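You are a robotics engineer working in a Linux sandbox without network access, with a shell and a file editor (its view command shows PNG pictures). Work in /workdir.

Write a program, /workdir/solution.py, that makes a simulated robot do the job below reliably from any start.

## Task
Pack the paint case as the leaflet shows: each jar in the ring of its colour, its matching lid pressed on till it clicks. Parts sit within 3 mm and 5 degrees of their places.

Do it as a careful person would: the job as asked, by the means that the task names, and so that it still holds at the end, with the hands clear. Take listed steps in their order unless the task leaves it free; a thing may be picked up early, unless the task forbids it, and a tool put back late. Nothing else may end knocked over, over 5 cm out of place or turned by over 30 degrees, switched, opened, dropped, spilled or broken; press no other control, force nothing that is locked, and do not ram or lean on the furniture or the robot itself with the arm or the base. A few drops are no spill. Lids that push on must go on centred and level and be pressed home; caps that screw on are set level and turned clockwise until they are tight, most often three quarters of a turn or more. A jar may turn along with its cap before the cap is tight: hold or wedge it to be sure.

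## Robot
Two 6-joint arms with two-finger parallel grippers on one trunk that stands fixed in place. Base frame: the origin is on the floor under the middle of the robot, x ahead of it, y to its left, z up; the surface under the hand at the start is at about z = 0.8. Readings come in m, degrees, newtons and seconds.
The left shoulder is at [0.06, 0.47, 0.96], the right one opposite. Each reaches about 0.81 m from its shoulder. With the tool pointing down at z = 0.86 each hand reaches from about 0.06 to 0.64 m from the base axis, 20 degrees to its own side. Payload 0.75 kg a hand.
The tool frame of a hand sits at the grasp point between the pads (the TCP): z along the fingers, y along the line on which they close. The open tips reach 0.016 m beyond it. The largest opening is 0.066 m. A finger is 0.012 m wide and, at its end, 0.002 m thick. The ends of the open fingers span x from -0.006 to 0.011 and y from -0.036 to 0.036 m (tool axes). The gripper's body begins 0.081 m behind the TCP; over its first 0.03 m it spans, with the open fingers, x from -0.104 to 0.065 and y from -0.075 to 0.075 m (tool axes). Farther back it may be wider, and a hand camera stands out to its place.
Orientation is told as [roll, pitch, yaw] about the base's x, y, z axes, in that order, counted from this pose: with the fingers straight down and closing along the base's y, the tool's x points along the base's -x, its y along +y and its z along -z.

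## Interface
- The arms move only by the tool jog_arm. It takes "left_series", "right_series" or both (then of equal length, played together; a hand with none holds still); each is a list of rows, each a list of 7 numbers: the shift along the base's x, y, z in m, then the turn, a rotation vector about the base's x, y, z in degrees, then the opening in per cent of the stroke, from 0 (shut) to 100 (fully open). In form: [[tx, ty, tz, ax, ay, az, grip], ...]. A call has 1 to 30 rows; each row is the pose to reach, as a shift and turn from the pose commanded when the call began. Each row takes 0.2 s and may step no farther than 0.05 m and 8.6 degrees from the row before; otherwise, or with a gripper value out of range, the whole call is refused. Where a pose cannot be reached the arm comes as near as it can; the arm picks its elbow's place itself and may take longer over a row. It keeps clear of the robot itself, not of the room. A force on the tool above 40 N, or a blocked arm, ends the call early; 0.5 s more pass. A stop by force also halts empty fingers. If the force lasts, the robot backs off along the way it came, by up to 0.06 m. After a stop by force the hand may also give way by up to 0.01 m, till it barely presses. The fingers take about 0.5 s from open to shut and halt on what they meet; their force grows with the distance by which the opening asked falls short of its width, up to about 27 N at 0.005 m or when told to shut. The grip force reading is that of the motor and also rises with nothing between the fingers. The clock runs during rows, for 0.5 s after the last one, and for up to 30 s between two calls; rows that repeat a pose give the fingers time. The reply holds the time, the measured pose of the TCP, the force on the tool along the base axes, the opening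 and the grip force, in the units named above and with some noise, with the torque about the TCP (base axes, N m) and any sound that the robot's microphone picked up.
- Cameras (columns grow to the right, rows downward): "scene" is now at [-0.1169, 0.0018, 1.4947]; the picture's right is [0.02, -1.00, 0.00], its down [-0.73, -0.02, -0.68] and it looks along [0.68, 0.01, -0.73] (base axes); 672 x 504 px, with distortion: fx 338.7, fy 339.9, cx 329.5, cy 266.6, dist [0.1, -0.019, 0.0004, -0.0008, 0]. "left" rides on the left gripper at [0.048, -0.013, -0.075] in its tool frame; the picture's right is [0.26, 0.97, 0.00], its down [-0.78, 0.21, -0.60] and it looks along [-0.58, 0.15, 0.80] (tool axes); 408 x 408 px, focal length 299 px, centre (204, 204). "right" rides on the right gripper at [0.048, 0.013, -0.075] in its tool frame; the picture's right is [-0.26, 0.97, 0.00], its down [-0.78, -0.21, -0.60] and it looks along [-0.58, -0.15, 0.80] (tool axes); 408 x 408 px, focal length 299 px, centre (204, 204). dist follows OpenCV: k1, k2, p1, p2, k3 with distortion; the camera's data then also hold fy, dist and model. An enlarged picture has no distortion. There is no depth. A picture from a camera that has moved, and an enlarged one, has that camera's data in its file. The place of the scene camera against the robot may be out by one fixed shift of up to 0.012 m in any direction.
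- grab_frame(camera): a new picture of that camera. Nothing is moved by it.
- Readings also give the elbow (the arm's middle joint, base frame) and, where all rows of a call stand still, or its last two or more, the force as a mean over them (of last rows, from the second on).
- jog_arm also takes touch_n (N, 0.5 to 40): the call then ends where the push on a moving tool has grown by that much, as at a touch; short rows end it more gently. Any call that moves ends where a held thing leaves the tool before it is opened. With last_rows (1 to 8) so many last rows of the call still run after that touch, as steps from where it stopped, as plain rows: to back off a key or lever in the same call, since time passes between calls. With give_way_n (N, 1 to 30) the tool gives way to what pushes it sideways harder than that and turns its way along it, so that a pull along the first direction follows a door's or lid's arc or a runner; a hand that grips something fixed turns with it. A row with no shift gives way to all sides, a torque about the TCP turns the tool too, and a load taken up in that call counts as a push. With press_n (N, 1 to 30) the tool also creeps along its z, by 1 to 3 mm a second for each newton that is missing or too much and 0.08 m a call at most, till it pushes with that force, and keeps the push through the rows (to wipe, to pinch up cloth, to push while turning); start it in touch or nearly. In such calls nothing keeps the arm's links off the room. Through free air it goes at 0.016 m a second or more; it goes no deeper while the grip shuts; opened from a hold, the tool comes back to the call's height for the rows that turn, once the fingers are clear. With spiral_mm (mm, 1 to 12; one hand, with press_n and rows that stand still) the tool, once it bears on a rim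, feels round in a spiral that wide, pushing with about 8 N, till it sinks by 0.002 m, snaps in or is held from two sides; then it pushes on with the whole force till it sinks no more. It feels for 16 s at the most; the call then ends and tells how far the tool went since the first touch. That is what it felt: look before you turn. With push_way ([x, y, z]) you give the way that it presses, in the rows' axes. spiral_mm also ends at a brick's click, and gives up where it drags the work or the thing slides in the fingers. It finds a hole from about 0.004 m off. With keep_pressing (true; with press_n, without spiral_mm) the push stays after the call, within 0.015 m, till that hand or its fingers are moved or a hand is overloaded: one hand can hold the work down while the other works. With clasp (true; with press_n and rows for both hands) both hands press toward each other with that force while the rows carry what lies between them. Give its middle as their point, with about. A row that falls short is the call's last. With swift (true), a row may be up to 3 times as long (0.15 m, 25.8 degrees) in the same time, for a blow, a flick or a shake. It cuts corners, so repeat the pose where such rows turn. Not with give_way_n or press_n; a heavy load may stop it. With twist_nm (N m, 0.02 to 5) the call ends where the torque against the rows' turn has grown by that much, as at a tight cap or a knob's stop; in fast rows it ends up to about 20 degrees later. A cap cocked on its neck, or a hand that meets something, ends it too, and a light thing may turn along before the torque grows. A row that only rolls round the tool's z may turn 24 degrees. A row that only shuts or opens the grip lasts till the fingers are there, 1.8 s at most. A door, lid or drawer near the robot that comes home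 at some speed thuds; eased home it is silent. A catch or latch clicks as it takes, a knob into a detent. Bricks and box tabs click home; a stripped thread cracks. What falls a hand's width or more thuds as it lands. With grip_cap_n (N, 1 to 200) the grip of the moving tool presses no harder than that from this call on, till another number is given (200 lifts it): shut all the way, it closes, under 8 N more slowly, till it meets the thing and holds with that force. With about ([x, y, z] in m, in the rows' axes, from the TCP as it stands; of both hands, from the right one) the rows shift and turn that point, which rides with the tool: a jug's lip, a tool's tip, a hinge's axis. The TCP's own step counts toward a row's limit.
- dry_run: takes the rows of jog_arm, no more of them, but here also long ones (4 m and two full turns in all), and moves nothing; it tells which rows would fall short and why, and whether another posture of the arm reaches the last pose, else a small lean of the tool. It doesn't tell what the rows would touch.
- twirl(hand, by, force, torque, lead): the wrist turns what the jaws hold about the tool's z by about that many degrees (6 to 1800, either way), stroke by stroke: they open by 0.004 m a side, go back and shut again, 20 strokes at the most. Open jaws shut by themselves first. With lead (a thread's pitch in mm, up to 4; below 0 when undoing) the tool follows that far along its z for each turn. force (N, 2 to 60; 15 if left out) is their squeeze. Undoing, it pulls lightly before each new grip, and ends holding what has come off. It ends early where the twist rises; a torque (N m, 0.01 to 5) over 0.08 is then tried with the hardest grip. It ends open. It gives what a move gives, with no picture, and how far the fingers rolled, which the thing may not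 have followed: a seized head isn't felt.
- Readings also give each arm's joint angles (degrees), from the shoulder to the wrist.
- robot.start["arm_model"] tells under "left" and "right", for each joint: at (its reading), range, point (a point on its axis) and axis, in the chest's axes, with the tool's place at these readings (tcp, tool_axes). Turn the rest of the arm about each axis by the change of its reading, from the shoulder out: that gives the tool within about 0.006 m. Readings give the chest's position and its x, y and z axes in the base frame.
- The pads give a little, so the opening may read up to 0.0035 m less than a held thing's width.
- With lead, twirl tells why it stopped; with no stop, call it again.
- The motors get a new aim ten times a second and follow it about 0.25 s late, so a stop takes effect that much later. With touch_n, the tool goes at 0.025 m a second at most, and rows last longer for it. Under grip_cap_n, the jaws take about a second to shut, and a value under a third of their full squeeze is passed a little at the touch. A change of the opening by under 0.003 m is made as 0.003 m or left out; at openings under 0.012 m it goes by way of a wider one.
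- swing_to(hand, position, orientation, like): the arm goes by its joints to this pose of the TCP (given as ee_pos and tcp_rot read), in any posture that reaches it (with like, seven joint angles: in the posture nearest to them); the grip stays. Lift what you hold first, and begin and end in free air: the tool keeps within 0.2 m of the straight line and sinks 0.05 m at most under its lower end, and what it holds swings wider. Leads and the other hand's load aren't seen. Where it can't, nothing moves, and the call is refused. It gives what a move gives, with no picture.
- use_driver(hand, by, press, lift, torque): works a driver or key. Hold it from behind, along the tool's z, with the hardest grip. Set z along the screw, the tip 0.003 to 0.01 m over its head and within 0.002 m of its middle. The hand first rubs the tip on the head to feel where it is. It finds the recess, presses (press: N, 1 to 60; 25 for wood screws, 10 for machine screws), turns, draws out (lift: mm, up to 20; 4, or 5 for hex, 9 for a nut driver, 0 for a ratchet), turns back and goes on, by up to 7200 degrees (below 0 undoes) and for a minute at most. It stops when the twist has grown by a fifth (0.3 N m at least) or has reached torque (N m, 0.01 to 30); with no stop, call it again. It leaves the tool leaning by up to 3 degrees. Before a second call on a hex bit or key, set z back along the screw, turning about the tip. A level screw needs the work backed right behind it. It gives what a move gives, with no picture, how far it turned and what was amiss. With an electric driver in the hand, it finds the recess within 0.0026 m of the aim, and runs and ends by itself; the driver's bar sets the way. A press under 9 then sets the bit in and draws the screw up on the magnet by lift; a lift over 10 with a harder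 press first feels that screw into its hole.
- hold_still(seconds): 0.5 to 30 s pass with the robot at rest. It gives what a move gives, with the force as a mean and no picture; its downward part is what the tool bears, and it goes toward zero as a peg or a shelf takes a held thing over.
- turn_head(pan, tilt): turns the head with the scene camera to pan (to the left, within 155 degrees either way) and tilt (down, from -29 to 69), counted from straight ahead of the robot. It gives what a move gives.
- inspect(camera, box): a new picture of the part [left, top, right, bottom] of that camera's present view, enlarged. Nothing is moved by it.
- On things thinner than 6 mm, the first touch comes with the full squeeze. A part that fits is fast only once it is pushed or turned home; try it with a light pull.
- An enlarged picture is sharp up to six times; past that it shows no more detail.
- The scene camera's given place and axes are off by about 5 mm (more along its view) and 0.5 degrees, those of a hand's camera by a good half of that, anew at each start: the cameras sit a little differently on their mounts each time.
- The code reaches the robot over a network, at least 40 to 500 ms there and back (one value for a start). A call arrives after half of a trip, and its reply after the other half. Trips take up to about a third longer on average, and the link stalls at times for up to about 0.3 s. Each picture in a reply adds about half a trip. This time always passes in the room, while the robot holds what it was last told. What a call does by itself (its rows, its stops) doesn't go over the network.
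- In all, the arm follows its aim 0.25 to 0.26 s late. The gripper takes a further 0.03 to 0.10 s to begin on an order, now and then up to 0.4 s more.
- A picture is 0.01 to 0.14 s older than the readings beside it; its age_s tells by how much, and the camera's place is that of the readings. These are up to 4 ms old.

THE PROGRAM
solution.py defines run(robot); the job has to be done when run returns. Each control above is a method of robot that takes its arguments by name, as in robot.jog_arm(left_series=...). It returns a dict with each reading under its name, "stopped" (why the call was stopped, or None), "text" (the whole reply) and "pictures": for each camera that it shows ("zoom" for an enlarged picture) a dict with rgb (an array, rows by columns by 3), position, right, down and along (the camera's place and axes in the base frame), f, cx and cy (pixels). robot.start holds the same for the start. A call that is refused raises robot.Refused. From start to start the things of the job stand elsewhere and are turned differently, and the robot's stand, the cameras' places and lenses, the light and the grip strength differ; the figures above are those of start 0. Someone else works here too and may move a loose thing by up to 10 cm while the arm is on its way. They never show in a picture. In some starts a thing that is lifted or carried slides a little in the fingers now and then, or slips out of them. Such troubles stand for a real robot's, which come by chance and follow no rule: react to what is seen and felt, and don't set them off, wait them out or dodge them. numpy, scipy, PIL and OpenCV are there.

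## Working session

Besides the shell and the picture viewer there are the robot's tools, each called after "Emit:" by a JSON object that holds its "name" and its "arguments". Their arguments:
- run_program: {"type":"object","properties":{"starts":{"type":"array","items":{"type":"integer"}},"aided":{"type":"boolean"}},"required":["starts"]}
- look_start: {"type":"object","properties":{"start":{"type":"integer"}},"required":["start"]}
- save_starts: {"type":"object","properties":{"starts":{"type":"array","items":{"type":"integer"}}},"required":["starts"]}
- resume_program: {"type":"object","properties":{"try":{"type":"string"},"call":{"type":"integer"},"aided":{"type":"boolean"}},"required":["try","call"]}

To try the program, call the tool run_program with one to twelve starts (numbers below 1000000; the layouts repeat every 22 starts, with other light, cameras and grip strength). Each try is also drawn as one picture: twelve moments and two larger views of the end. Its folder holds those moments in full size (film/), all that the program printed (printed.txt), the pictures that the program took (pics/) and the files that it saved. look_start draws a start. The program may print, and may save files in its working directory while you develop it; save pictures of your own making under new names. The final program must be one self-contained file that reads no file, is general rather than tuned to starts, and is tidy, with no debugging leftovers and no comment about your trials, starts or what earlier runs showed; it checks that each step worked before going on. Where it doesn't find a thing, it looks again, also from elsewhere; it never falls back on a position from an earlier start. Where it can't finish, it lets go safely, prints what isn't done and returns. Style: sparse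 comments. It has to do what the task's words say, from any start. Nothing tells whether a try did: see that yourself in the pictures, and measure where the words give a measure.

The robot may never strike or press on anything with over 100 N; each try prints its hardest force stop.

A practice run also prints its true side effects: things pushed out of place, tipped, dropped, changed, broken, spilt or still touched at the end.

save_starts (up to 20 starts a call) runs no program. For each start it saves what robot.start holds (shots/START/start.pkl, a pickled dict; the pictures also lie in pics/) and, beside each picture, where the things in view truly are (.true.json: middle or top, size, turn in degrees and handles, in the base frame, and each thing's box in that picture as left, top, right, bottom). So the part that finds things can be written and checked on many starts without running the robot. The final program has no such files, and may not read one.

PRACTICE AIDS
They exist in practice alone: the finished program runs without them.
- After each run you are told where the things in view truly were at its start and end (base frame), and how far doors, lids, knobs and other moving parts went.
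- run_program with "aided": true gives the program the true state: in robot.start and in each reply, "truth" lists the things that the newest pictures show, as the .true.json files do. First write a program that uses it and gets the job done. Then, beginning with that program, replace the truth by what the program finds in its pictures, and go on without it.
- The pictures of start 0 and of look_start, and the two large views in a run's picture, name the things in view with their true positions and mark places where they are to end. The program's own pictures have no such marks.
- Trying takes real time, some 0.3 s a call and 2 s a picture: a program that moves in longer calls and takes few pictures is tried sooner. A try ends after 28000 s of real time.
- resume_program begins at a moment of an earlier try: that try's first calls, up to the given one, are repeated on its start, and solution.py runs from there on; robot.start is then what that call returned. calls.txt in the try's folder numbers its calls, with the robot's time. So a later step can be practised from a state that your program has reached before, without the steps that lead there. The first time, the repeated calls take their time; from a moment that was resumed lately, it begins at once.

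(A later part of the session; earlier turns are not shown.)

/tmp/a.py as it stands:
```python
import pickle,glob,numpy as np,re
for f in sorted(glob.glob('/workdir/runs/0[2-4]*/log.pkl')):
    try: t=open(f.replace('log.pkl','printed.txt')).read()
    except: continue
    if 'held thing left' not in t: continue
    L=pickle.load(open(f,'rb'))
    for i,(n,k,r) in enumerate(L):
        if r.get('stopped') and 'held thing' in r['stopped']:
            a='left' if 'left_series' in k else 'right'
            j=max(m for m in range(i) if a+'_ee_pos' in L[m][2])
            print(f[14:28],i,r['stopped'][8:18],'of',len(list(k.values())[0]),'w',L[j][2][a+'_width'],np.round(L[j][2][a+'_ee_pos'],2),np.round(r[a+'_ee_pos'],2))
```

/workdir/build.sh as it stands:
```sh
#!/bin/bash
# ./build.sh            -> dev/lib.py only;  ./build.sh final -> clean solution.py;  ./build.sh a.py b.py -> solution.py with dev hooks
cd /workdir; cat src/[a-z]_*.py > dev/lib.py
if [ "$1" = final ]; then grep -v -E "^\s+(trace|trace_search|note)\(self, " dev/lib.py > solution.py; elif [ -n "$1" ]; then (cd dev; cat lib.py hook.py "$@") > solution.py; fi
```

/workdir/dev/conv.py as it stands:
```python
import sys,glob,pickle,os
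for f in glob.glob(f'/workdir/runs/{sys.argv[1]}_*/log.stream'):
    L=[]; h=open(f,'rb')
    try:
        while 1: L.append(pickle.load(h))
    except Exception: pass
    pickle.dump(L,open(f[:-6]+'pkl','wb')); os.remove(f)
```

Emit:
{"name": "run_program", "arguments": {"starts": [1,2,3,5,6,9,12,14], "aided": true}}

```text
start 1: the program ran to its end; ended at 267 s after 149 calls; force stops 0; side effects: none; picture: runs/048_start1/film.png
truly, at the start (base frame, m): beech paint case middle [0.421, 0.057, 0.817], turned -94.0 degrees; white pigment jar middle [0.411, 0.435, 0.831], turned -87.0 degrees; yellow pigment jar middle [0.503, 0.333, 0.831], turned -81.0 degrees; red pigment jar middle [0.506, 0.522, 0.831], turned -4.0 degrees; green pigment jar middle [0.54, 0.268, 0.827], turned 81.0 degrees; blue pigment jar middle [0.407, 0.507, 0.831], turned -87.0 degrees; black pigment jar middle [0.475, 0.418, 0.831], turned 8.0 degrees; pale divider middle [0.45, -0.225, 0.828], turned -90.0 degrees; dark divider middle [0.5, -0.225, 0.828], turned -90.0 degrees; teal stone muller middle [0.509, -0.402, 0.84], turned -107.0 degrees; brown binder bottle middle [0.328, -0.218, 0.851], turned -86.0 degrees; white mixing cup middle [0.351, -0.356, 0.836], turned 56.0 degrees; pink brush soap middle [0.385, -0.243, 0.837], turned 1.0 degrees; white jar lid middle [0.316, 0.504, 0.814], turned 3.0 degrees; yellow jar lid middle [0.345, 0.359, 0.814], turned -87.0 degrees; red jar lid middle [0.418, 0.291, 0.814], turned -87.0 degrees
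truly, at the end (base frame, m): beech paint case middle [0.421, 0.057, 0.817], turned -94.0 degrees; white pigment jar middle [0.411, 0.435, 0.831], turned -87.0 degrees; yellow pigment jar middle [0.503, 0.333, 0.831], turned -81.0 degrees; red pigment jar middle [0.506, 0.522, 0.831], turned -4.0 degrees; green pigment jar middle [0.54, 0.268, 0.827], turned 81.0 degrees; blue pigment jar middle [0.407, 0.507, 0.831], turned -87.0 degrees; black pigment jar middle [0.475, 0.418, 0.831], turned 8.0 degrees; pale divider middle [0.414, -0.036, 0.829], turned -94.0 degrees; dark divider middle [0.414, -0.036, 0.829], turned -5.0 degrees; teal stone muller middle [0.509, -0.402, 0.84], turned -107.0 degrees; brown binder bottle middle [0.328, -0.218, 0.851], turned -86.0 degrees; white mixing cup middle [0.351, -0.356, 0.836], turned 56.0 degrees; pink brush soap middle [0.385, -0.243, 0.837], turned 1.0 degrees; white jar lid middle [0.316, 0.504, 0.814], turned 3.0 degrees; yellow jar lid middle [0.345, 0.359, 0.814], turned -87.0 degrees; red jar lid middle [0.418, 0.291, 0.814], turned -87.0 degrees
dropped
something is in the way of the fingers at the dark divider
The case is packed.
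END calls 149 t=462 clock=267 270480

start 2: the program ran to its end; ended at 383 s after 167 calls; force stops 0; side effects: pc low is still touched; picture: runs/048_start2/film.png
truly, at the start (base frame, m): beech paint case middle [0.356, -0.051, 0.817], turned -101.0 degrees; white pigment jar middle [0.37, 0.334, 0.831], turned -90.0 degrees; yellow pigment jar middle [0.469, 0.249, 0.831], turned 169.0 degrees; red pigment jar middle [0.46, 0.401, 0.831], turned 55.0 degrees; green pigment jar middle [0.471, 0.189, 0.831], turned -150.0 degrees; blue pigment jar middle [0.37, 0.406, 0.831], turned -90.0 degrees; black pigment jar middle [0.44, 0.334, 0.831], turned -90.0 degrees; pale divider middle [0.422, -0.348, 0.828], turned -91.0 degrees; dark divider middle [0.472, -0.349, 0.828], turned -91.0 degrees; teal stone muller middle [0.372, -0.454, 0.844], turned -49.0 degrees; brown binder bottle middle [0.368, -0.264, 0.851], turned -91.0 degrees; white mixing cup middle [0.237, -0.311, 0.822], turned -101.0 degrees; pink brush soap middle [0.294, -0.466, 0.837], turned 36.0 degrees; white jar lid middle [0.296, 0.446, 0.814], turned 162.0 degrees; yellow jar lid middle [0.3, 0.262, 0.814], turned -90.0 degrees; red jar lid middle [0.37, 0.19, 0.814], turned -90.0 degrees
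truly, at the end (base frame, m): beech paint case middle [0.356, -0.051, 0.817], turned -101.0 degrees; white pigment jar middle [0.37, 0.334, 0.831], turned -90.0 degrees; yellow pigment jar middle [0.469, 0.249, 0.831], turned 169.0 degrees; red pigment jar middle [0.46, 0.401, 0.831], turned 55.0 degrees; green pigment jar middle [0.471, 0.189, 0.831], turned -150.0 degrees; blue pigment jar middle [0.37, 0.406, 0.831], turned -90.0 degrees; black pigment jar middle [0.44, 0.334, 0.831], turned -90.0 degrees; pale divider middle [0.254, -0.491, 1.11], turned 1.0 degrees; dark divider middle [0.469, -0.343, 0.828], turned -91.0 degrees; teal stone muller middle [0.372, -0.454, 0.844], turned -49.0 degrees; brown binder bottle middle [0.367, -0.263, 0.851], turned -91.0 degrees; white mixing cup middle [0.237, -0.311, 0.822], turned -101.0 degrees; pink brush soap middle [0.294, -0.465, 0.837], turned 36.0 degrees; white jar lid middle [0.296, 0.446, 0.814], turned 162.0 degrees; yellow jar lid middle [0.3, 0.262, 0.814], turned -90.0 degrees; red jar lid middle [0.37, 0.19, 0.814], turned -90.0 degrees
dropped
something is in the way of the fingers at the pale divider
something is in the way of the fingers at the pale divider
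something is in the way of the fingers at the pale divider
something is in the way of the fingers at the pale divider
something is in the way of the fingers at the pale divider
something is in the way of the fingers at the pale divider
the pale divider has to be taken in another way
the pale divider has to be taken in another way
something is in the way of the fingers at the pale divider
something is in the way of the fingers at the pale divider
something is in the way of the fingers at the pale divider
something is in the way of the fingers at the pale divider
something is in the way of the fingers at the pale divider
something is in the way of the fingers at the pale divider
the pale divider is not where it was
ENOUGH
Not done: pale divider, dark divider
END calls 167 t=548 clock=383 269696

start 3: the program ran to its end; ended at 356 s after 155 calls; force stops 0; side effects: none; picture: runs/048_start3/film.png
truly, at the start (base frame, m): beech paint case middle [0.478, 0.053, 0.817], turned -88.0 degrees; white pigment jar middle [0.478, 0.424, 0.831], turned -141.0 degrees; yellow pigment jar middle [0.613, 0.362, 0.818], turned 93.0 degrees; red pigment jar middle [0.547, 0.54, 0.831], turned -70.0 degrees; green pigment jar middle [0.54, 0.29, 0.831], turned -90.0 degrees; blue pigment jar middle [0.473, 0.525, 0.831], turned -102.0 degrees; black pigment jar middle [0.613, 0.45, 0.818], turned -87.0 degrees; pale divider middle [0.494, -0.233, 0.828], turned -85.0 degrees; dark divider middle [0.544, -0.229, 0.828], turned -85.0 degrees; teal stone muller middle [0.526, -0.356, 0.844], turned -85.0 degrees; brown binder bottle middle [0.431, -0.158, 0.851], turned -37.0 degrees; white mixing cup middle [0.356, -0.365, 0.832], turned -43.0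 degrees; pink brush soap middle [0.35, -0.271, 0.834], turned -83.0 degrees; white jar lid middle [0.384, 0.501, 0.814], turned 24.0 degrees; yellow jar lid middle [0.373, 0.373, 0.814], turned -93.0 degrees; red jar lid middle [0.441, 0.303, 0.814], turned -110.0 degrees
truly, at the end (base frame, m): beech paint case middle [0.478, 0.053, 0.817], turned -88.0 degrees; white pigment jar middle [0.478, 0.424, 0.831], turned -141.0 degrees; yellow pigment jar middle [0.613, 0.362, 0.818], turned 93.0 degrees; red pigment jar middle [0.547, 0.54, 0.831], turned -70.0 degrees; green pigment jar middle [0.54, 0.29, 0.831], turned -90.0 degrees; blue pigment jar middle [0.473, 0.525, 0.831], turned -102.0 degrees; black pigment jar middle [0.613, 0.45, 0.818], turned -87.0 degrees; pale divider middle [0.482, -0.039, 0.829], turned -88.0 degrees; dark divider middle [0.481, -0.039, 0.829], turned 2.0 degrees; teal stone muller middle [0.526, -0.356, 0.844], turned -85.0 degrees; brown binder bottle middle [0.431, -0.158, 0.851], turned -37.0 degrees; white mixing cup middle [0.356, -0.365, 0.832], turned -43.0 degrees; pink brush soap middle [0.35, -0.271, 0.834], turned -83.0 degrees; white jar lid middle [0.384, 0.501, 0.814], turned 24.0 degrees; yellow jar lid middle [0.373, 0.373, 0.814], turned -93.0 degrees; red jar lid middle [0.441, 0.303, 0.814], turned -110.0 degrees
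dropped
The case is packed.
END calls 155 t=532 clock=355 260004

start 5: the program ran to its end; ended at 278 s after 133 calls; force stops 0; side effects: none; picture: runs/048_start5/film.png
truly, at the start (base frame, m): beech paint case middle [0.45, 0.058, 0.817], turned -96.0 degrees; white pigment jar middle [0.42, 0.434, 0.831], turned -90.0 degrees; yellow pigment jar middle [0.49, 0.362, 0.831], turned -90.0 degrees; red pigment jar middle [0.539, 0.546, 0.827], turned 118.0 degrees; green pigment jar middle [0.49, 0.29, 0.831], turned -90.0 degrees; blue pigment jar middle [0.441, 0.493, 0.831], turned 20.0 degrees; black pigment jar middle [0.521, 0.426, 0.831], turned 171.0 degrees; pale divider middle [0.436, -0.231, 0.828], turned -90.0 degrees; dark divider middle [0.486, -0.231, 0.828], turned -90.0 degrees; teal stone muller middle [0.502, -0.385, 0.844], turned 135.0 degrees; brown binder bottle middle [0.341, -0.165, 0.851], turned 175.0 degrees; white mixing cup middle [0.355, -0.386, 0.836], turned 107.0 degrees; pink brush soap middle [0.394, -0.238, 0.837], turned -179.0 degrees; white jar lid middle [0.321, 0.543, 0.811], turned 171.0 degrees; yellow jar lid middle [0.331, 0.369, 0.814], turned -156.0 degrees; red jar lid middle [0.42, 0.29, 0.814], turned -90.0 degrees
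truly, at the end (base frame, m): beech paint case middle [0.45, 0.058, 0.817], turned -96.0 degrees; white pigment jar middle [0.42, 0.434, 0.831], turned -90.0 degrees; yellow pigment jar middle [0.49, 0.362, 0.831], turned -90.0 degrees; red pigment jar middle [0.539, 0.546, 0.827], turned 118.0 degrees; green pigment jar middle [0.49, 0.29, 0.831], turned -90.0 degrees; blue pigment jar middle [0.441, 0.493, 0.831], turned 20.0 degrees; black pigment jar middle [0.521, 0.426, 0.831], turned 171.0 degrees; pale divider middle [0.44, -0.035, 0.829], turned 84.0 degrees; dark divider middle [0.441, -0.035, 0.829], turned 174.0 degrees; teal stone muller middle [0.503, -0.385, 0.844], turned 135.0 degrees; brown binder bottle middle [0.342, -0.165, 0.851], turned 175.0 degrees; white mixing cup middle [0.356, -0.386, 0.836], turned 107.0 degrees; pink brush soap middle [0.394, -0.238, 0.837], turned -179.0 degrees; white jar lid middle [0.321, 0.543, 0.811], turned 171.0 degrees; yellow jar lid middle [0.331, 0.369, 0.814], turned -156.0 degrees; red jar lid middle [0.42, 0.29, 0.814], turned -90.0 degrees
dropped
The case is packed.
END calls 133 t=466 clock=278 263172

start 6: the program ran to its end; ended at 396 s after 198 calls; force stops 0; side effects: none; picture: runs/048_start6/film.png
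truly, at the start (base frame, m): beech paint case middle [0.38, 0.01, 0.817], turned -90.0 degrees; white pigment jar middle [0.37, 0.384, 0.831], turned -90.0 degrees; yellow pigment jar middle [0.44, 0.312, 0.831], turned -90.0 degrees; red pigment jar middle [0.463, 0.51, 0.827], turned -144.0 degrees; green pigment jar middle [0.49, 0.424, 0.827], turned -78.0 degrees; blue pigment jar middle [0.342, 0.461, 0.831], turned -49.0 degrees; black pigment jar middle [0.43, 0.41, 0.831], turned -5.0 degrees; pale divider middle [0.4, -0.275, 0.828], turned -90.0 degrees; dark divider middle [0.45, -0.275, 0.828], turned -90.0 degrees; teal stone muller middle [0.438, -0.403, 0.844], turned 67.0 degrees; brown binder bottle middle [0.33, -0.198, 0.851], turned 143.0 degrees; white mixing cup middle [0.3, -0.432, 0.836], turned -67.0 degrees; pink brush soap middle [0.307, -0.299, 0.837], turned 11.0 degrees; white jar lid middle [0.264, 0.452, 0.813], turned 54.0 degrees; yellow jar lid middle [0.293, 0.323, 0.814], turned 106.0 degrees; red jar lid middle [0.311, 0.217, 0.814], turned 81.0 degrees
truly, at the end (base frame, m): beech paint case middle [0.38, 0.01, 0.817], turned -90.0 degrees; white pigment jar middle [0.37, 0.384, 0.831], turned -90.0 degrees; yellow pigment jar middle [0.44, 0.312, 0.831], turned -90.0 degrees; red pigment jar middle [0.463, 0.51, 0.827], turned -144.0 degrees; green pigment jar middle [0.49, 0.424, 0.827], turned -78.0 degrees; blue pigment jar middle [0.342, 0.461, 0.831], turned -49.0 degrees; black pigment jar middle [0.43, 0.41, 0.831], turned -5.0 degrees; pale divider middle [0.38, -0.083, 0.829], turned -90.0 degrees; dark divider middle [0.379, -0.083, 0.829], turned 0.0 degrees; teal stone muller middle [0.438, -0.403,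 0.844], turned 67.0 degrees; brown binder bottle middle [0.33, -0.198, 0.851], turned 143.0 degrees; white mixing cup middle [0.3, -0.432, 0.836], turned -67.0 degrees; pink brush soap middle [0.307, -0.299, 0.837], turned 11.0 degrees; white jar lid middle [0.264, 0.452, 0.813], turned 54.0 degrees; yellow jar lid middle [0.293, 0.323, 0.814], turned 106.0 degrees; red jar lid middle [0.311, 0.217, 0.814], turned 81.0 degrees
dropped
something is in the way of the fingers at the dark divider
something is in the way of the fingers at the dark divider
something is in the way of the fingers at the dark divider
something is in the way of the fingers at the dark divider
The case is packed.
END calls 198 t=571 clock=396 260300

start 9: the program ran to its end; ended at 202 s after 107 calls; force stops 0; side effects: none; picture: runs/048_start9/film.png
truly, at the start (base frame, m): beech paint case middle [0.36, -0.041, 0.817], turned -90.0 degrees; white pigment jar middle [0.383, 0.319, 0.831], turned -89.0 degrees; yellow pigment jar middle [0.472, 0.234, 0.831], turned -125.0 degrees; red pigment jar middle [0.451, 0.392, 0.831], turned -89.0 degrees; green pigment jar middle [0.457, 0.176, 0.831], turned -89.0 degrees; blue pigment jar middle [0.381, 0.391, 0.831], turned -89.0 degrees; black pigment jar middle [0.47, 0.313, 0.831], turned 171.0 degrees; pale divider middle [0.423, -0.311, 0.828], turned -90.0 degrees; dark divider middle [0.473, -0.311, 0.828], turned -90.0 degrees; teal stone muller middle [0.444, -0.436, 0.844], turned -90.0 degrees; brown binder bottle middle [0.294, -0.407, 0.851], turned 11.0 degrees; white mixing cup middle [0.377, -0.437, 0.836], turned -149.0 degrees; pink brush soap middle [0.367, -0.353, 0.837], turned 15.0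 degrees; white jar lid middle [0.31, 0.415, 0.814], turned 94.0 degrees; yellow jar lid middle [0.315, 0.245, 0.814], turned -89.0 degrees; red jar lid middle [0.356, 0.181, 0.814], turned -94.0 degrees
truly, at the end (base frame, m): beech paint case middle [0.36, -0.041, 0.817], turned -90.0 degrees; white pigment jar middle [0.383, 0.319, 0.831], turned -89.0 degrees; yellow pigment jar middle [0.472, 0.234, 0.831], turned -125.0 degrees; red pigment jar middle [0.451, 0.392, 0.831], turned -89.0 degrees; green pigment jar middle [0.457, 0.176, 0.831], turned -89.0 degrees; blue pigment jar middle [0.381, 0.391, 0.831], turned -89.0 degrees; black pigment jar middle [0.47, 0.313, 0.831], turned 171.0 degrees; pale divider middle [0.36, -0.134, 0.829], turned -89.0 degrees; dark divider middle [0.36, -0.134, 0.829], turned -179.0 degrees; teal stone muller middle [0.444, -0.436, 0.844], turned -90.0 degrees; brown binder bottle middle [0.294, -0.407, 0.851], turned 11.0 degrees; white mixing cup middle [0.377, -0.437, 0.836], turned -149.0 degrees; pink brush soap middle [0.382, -0.299, 0.837], turned 14.0 degrees; white jar lid middle [0.31, 0.415, 0.814], turned 94.0 degrees; yellow jar lid middle [0.315, 0.245, 0.814], turned -89.0 degrees; red jar lid middle [0.356, 0.181, 0.814], turned -94.0 degrees
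dropped
The case is packed.
END calls 107 t=407 clock=202 260588

start 12: the program ran to its end; ended at 197 s after 97 calls; force stops 0; side effects: none; picture: runs/048_start12/film.png
truly, at the start (base frame, m): beech paint case middle [0.396, -0.039, 0.817], turned -78.0 degrees; white pigment jar middle [0.375, 0.34, 0.831], turned -91.0 degrees; yellow pigment jar middle [0.444, 0.266, 0.831], turned -91.0 degrees; red pigment jar middle [0.454, 0.441, 0.831], turned 172.0 degrees; green pigment jar middle [0.46, 0.178, 0.831], turned 133.0 degrees; blue pigment jar middle [0.362, 0.431, 0.831], turned 67.0 degrees; black pigment jar middle [0.445, 0.338, 0.831], turned -91.0 degrees; pale divider middle [0.414, -0.326, 0.828], turned -88.0 degrees; dark divider middle [0.464, -0.324, 0.828], turned -88.0 degrees; teal stone muller middle [0.393, -0.48, 0.844], turned -33.0 degrees; brown binder bottle middle [0.333, -0.278, 0.851], turned -88.0 degrees; white mixing cup middle [0.316, -0.481, 0.836], turned 114.0 degrees; pink brush soap middle [0.312, -0.388, 0.837], turned 177.0 degrees; white jar lid middle [0.307, 0.413, 0.814], turned -91.0 degrees; yellow jar lid middle [0.265, 0.286, 0.812], turned -13.0 degrees; red jar lid middle [0.353, 0.213, 0.814], turned 16.0 degrees
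truly, at the end (base frame, m): beech paint case middle [0.396, -0.039, 0.817], turned -78.0 degrees; white pigment jar middle [0.375, 0.34, 0.831], turned -91.0 degrees; yellow pigment jar middle [0.444, 0.266, 0.831], turned -91.0 degrees; red pigment jar middle [0.454, 0.441, 0.831], turned 172.0 degrees; green pigment jar middle [0.46, 0.178, 0.831], turned 133.0 degrees; blue pigment jar middle [0.362, 0.431, 0.831], turned 67.0 degrees; black pigment jar middle [0.445, 0.338, 0.831], turned -91.0 degrees; pale divider middle [0.415, -0.13, 0.829], turned -78.0 degrees; dark divider middle [0.464, -0.324, 0.828], turned -89.0 degrees; teal stone muller middle [0.393, -0.48, 0.844], turned -33.0 degrees; brown binder bottle middle [0.333, -0.278, 0.851], turned -88.0 degrees; white mixing cup middle [0.316, -0.481, 0.836], turned 114.0 degrees; pink brush soap middle [0.312, -0.388, 0.837], turned 177.0 degrees; white jar lid middle [0.307, 0.413, 0.814], turned -91.0 degrees; yellow jar lid middle [0.265, 0.286, 0.812], turned -13.0 degrees; red jar lid middle [0.353, 0.213, 0.814], turned 16.0 degrees
dropped
ENOUGH
Not done: dark divider
END calls 97 t=376 clock=197 259836

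start 14: the program ran to its end; ended at 289 s after 144 calls; force stops 0; side effects: none; picture: runs/048_start14/film.png
truly, at the start (base frame, m): beech paint case middle [0.369, -0.138, 0.817], turned -92.0 degrees; white pigment jar middle [0.398, 0.234, 0.831], turned -95.0 degrees; yellow pigment jar middle [0.461, 0.156, 0.831], turned -95.0 degrees; red pigment jar middle [0.475, 0.316, 0.831], turned 171.0 degrees; green pigment jar middle [0.459, 0.068, 0.831], turned -144.0 degrees; blue pigment jar middle [0.404, 0.306, 0.831], turned -95.0 degrees; black pigment jar middle [0.461, 0.255, 0.831], turned -77.0 degrees; pale divider middle [0.407, -0.434, 0.828], turned -93.0 degrees; dark divider middle [0.457, -0.436, 0.828], turned -93.0 degrees; teal stone muller middle [0.458, -0.58, 0.844], turned -145.0 degrees; brown binder bottle middle [0.349, -0.398, 0.851], turned 61.0 degrees; white mixing cup middle [0.384, -0.542, 0.836], turned 59.0 degrees; pink brush soap middle [0.295, -0.498, 0.837], turned 152.0 degrees; white jar lid middle [0.335, 0.312, 0.814], turned -95.0 degrees; yellow jar lid middle [0.322, 0.169, 0.814], turned -95.0 degrees; red jar lid middle [0.39, 0.104, 0.814], turned -98.0 degrees
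truly, at the end (base frame, m): beech paint case middle [0.368, -0.138, 0.817], turned -92.0 degrees; white pigment jar middle [0.398, 0.234, 0.831], turned -95.0 degrees; yellow pigment jar middle [0.461, 0.156, 0.831], turned -95.0 degrees; red pigment jar middle [0.475, 0.316, 0.831], turned 171.0 degrees; green pigment jar middle [0.459, 0.068, 0.831], turned -144.0 degrees; blue pigment jar middle [0.404, 0.306, 0.831], turned -95.0 degrees; black pigment jar middle [0.461, 0.255, 0.831], turned -77.0 degrees; pale divider middle [0.365, -0.231, 0.829], turned -92.0 degrees; dark divider middle [0.364, -0.231, 0.829], turned 178.0 degrees; teal stone muller middle [0.458, -0.58, 0.844], turned -146.0 degrees; brown binder bottle middle [0.349, -0.398, 0.851], turned 60.0 degrees; white mixing cup middle [0.384, -0.541, 0.836], turned 59.0 degrees; pink brush soap middle [0.295, -0.498, 0.837], turned 152.0 degrees; white jar lid middle [0.335, 0.312, 0.814], turned -95.0 degrees; yellow jar lid middle [0.322, 0.169, 0.814], turned -95.0 degrees; red jar lid middle [0.39, 0.104, 0.814], turned -98.0 degrees
dropped
The case is packed.
END calls 144 t=490 clock=288 269084
```

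```bash
cd /workdir && python3 dev/conv.py 048 >/dev/null 2>&1; cut -c1-220 runs/048_start2/log.txt | head -150
```

```text
  search r cup [(0.67, 89, (264, -322)), (0.67, 89, (264, -322)), (0.67, 89, (264, -323))]
  search l white lid [(0.73, 32, (309, 441)), (0.71, 41, (308, 439)), (0.71, 27, (302, 442))]
[27] fetch pale divider right cost 0.1 lean 0 pinch [-25.   0.  28.] tilt 0 stops 1 t=244 clock=80
  [35] grasp pale divider [-0.96  0.88 -0.69 -0.07 -0.13 -0.21] lean 0 z 0.8061
dropped
 TRUE pale divider [0.403, -0.297, 0.819] -114.0 67 [0.807, 0.83] 50
  search s pale divider [(0.68, 67, (390, -299)), (0.68, 66, (391, -299)), (0.62, 114, (425, -315))]
 GOT [ 407.25 -306.77  815.78] 65 66
 TRUE pale divider [0.403, -0.297, 0.819] -114.0 67 [0.807, 0.83] 52
  search r pale divider [(0.75, 47, (395, -301)), (0.73, 61, (393, -300)), (0.73, 61, (393, -300))]
 GOT [ 408.22 -307.01  814.48] 69 47
[52] fetch pale divider right cost 14.8 lean 8 pinch [-25.   0.  28.] tilt 47 stops 1 t=303 clock=121
  [57] lag pale divider 39 8.7
something is in the way of the fingers at the pale divider
[58] fetch pale divider right cost 15.2 lean 0 pinch [-25.   0.  28.] tilt 52 stops 1 t=320 clock=142
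  [63] lag pale divider 39 3.4
  [64] lag pale divider 28 10.6
something is in the way of the fingers at the pale divider
[65] fetch pale divider right cost 17.8 lean 8 pinch [-25.   0.  28.] tilt 44 stops 1 t=335 clock=159
  [68] lag pale divider 50 8.0
  [69] lag pale divider 39 16.2
something is in the way of the fingers at the pale divider
[70] fetch pale divider right cost 19.0 lean 8 pinch [-25.   0.  28.] tilt 48 stops 1 t=343 clock=166
  [74] lag pale divider 50 7.8
  [75] lag pale divider 39 18.1
something is in the way of the fingers at the pale divider
[76] fetch pale divider right cost 20.0 lean 8 pinch [-25.   0.  28.] tilt 49 stops 1 t=356 clock=182
  [80] lag pale divider 39 9.4
something is in the way of the fingers at the pale divider
[81] fetch pale divider right cost 18.2 lean 16 pinch [25.  0. 28.] tilt 42 stops 1 t=362 clock=188
  [85] lag pale divider 50 15.5
something is in the way of the fingers at the pale divider
[86] fetch pale divider right cost 22.1 lean 8 pinch [-25.   0.  28.] tilt 57 stops 1 t=375 clock=203
the pale divider has to be taken in another way
[90] fetch pale divider right cost 15.6 lean 90 pinch [-22.  -1.  20.] tilt 61 stops 1 t=386 clock=216
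the pale divider has to be taken in another way
[94] fetch pale divider right cost 22.3 lean 16 pinch [-18.   0.  28.] tilt 49 stops 1 t=390 clock=220
  [102] lag pale divider 20 9.2
something is in the way of the fingers at the pale divider
[103] fetch pale divider right cost 17.1 lean 8 pinch [-25.   0.  28.] tilt 33 stops 1 t=407 clock=238
   [105] right bottle share 0.55 paint 0.27 d [ 0.11 -0.56  0.82] [ 0.06 -0.11  0.02] mah 1.3 LOST [24.29 27.73 29.18  0.46  0.54  0.67  0.22  0.3   0.37]
  [110] lag pale divider 20 3.6
  [111] lag pale divider 13 9.6
something is in the way of the fingers at the pale divider
[112] fetch pale divider right cost 20.6 lean 8 pinch [25.  0. 28.] tilt 22 stops 1 t=417 clock=249
  [117] lag pale divider 39 9.1
something is in the way of the fingers at the pale divider
[120] fetch pale divider right cost 18.2 lean 8 pinch [-25.   0.  28.] tilt 46 stops 1 t=436 clock=273
  [124] lag pale divider 50 7.7
  [125] lag pale divider 39 13.8
something is in the way of the fingers at the pale divider
[126] fetch pale divider right cost 20.6 lean 8 pinch [25.  0. 28.] tilt 49 stops 1 t=448 clock=286
  [130] lag pale divider 50 13.5
something is in the way of the fingers at the pale divider
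[131] fetch pale divider right cost 21.3 lean 8 pinch [-18.   0.  28.] tilt 38 stops 1 t=462 clock=301
  [135] lag pale divider 50 6.8
  [136] lag pale divider 39 16.8
something is in the way of the fingers at the pale divider
[137] fetch pale divider right cost 20.0 lean 24 pinch [25.  0. 28.] tilt 39 stops 1 t=475 clock=316
   [140] right pale divider share 0.39 paint 0.93 d [-0.08 -0.52  1.95] [ 3.71 -0.39 -1.64] mah 1.4 LOST [35.85 36.87 38.44  0.3   0.33  0.37  0.46  0.66  0.77]
the pale divider is not where it was
 TRUE pale divider [0.399, -0.294, 0.818] -113.0 70 [0.808, 0.828] 150
  search s pale divider [(0.68, 69, (386, -296)), (0.68, 69, (386, -296)), (0.68, 69, (386, -296))]
 GOT [ 402.64 -303.2   815.46] 66 69
 TRUE pale divider [0.399, -0.294, 0.818] -113.0 70 [0.808, 0.828] 152
  search r pale divider [(0.79, 66, (388, -297)), (0.79, 66, (388, -297)), (0.78, 73, (389, -294))]
 GOT [ 403.11 -303.5   814.93] 66 69
[152] fetch pale divider right cost 24.2 lean 74 pinch [45.    2.11 19.39] tilt 69 stops 1 t=519 clock=345
   [159] right bottle share 0.43 paint 0.15 d [0.19 0.09 0.32] [ 0.1  -0.02 -0.04] mah 0.6 LOST [28.8  32.66 34.    0.4   0.44  0.49  0.36  0.43  0.5 ]
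  [163] grasp pale divider [ 0.73 -0.06  0.5   0.12 -0.24  0.21] lean 9 z 0.8083
ENOUGH
Not done: pale divider, dark divider
END calls 167 t=548 clock=383 269696
```

View /workdir/runs/048_start2/film.png

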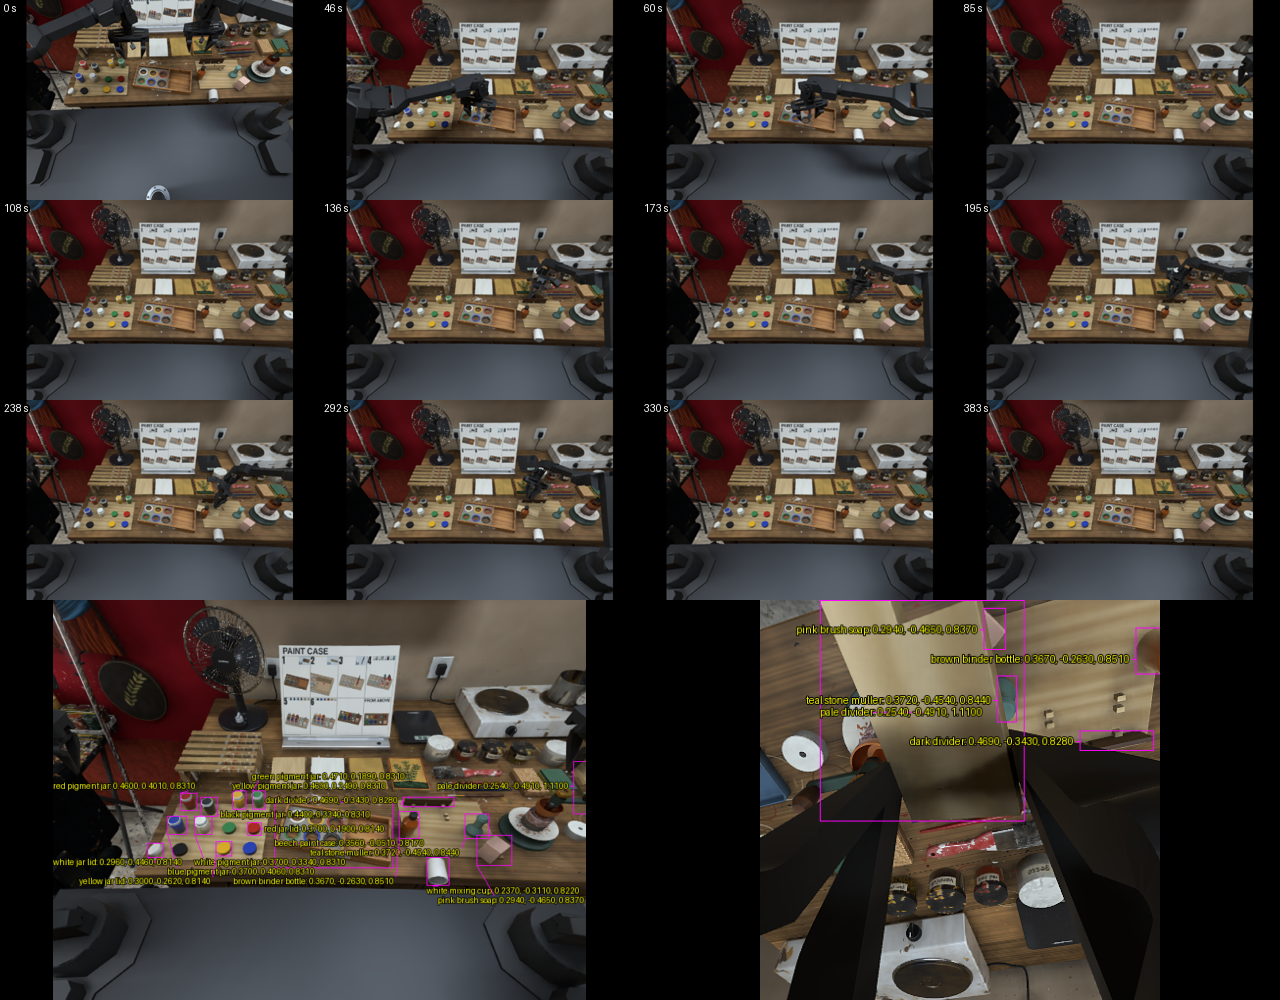

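```bash
cd /workdir && ./build.sh final && python3 dev/unused.py; grep -n -E "trace|note\(|truth|pickle|open\(" solution.py | head; wc -l solution.py; cp solution.py /tmp/final_049.py; rm -rf /tmp/src_049; cp -r src /tmp/src_049; grep -n "#" solution.py | grep -v -- "-----" | head -40
```

```text
unused def run
stored never loaded set()
undefined set()
long [] lines 2335
33:    sine, cosine = np.linalg.norm(v), (np.trace(R) - 1) / 2
943:        self.note(pose(rz(yaw) @ ry(pitch) @ rx(roll) @ DOWN, reply[self.name + '_ee_pos']))
945:    def note(self, reading):
2335 solution.py
134:# hue (middle and half width, degrees), saturation and value ranges
163:    # In glare, a yellow lid turns pale and a black one grey.
320:# The case's frame: x along it toward the compartments, y away from its label; in mm.
431:# A finger in the tool's frame, y counted from its pad: rows of z, least and most x, least and most y.
653:        # Of two faces of one stuff, the one that looks upward is the brighter.
1317:        giving += 3 * ramp(goal[0, 3] - places[:, 0, 3], .05, .2)  # over the table, in case it slips
1479:            least = .46 if thing.name == 'pale divider' and not thing.holder else .3  # it has the table's colour
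1601:            if thing.kind == 'divider':  # seen edge-on, it is like any strip
1622:        self.map = None  # two maps at once would take too much memory
1711:# Heights above its place at which a part can catch on the way down, in mm.
2120:            # The dark divider's last catch is the notch; a miss there says nothing about the grooves.
```

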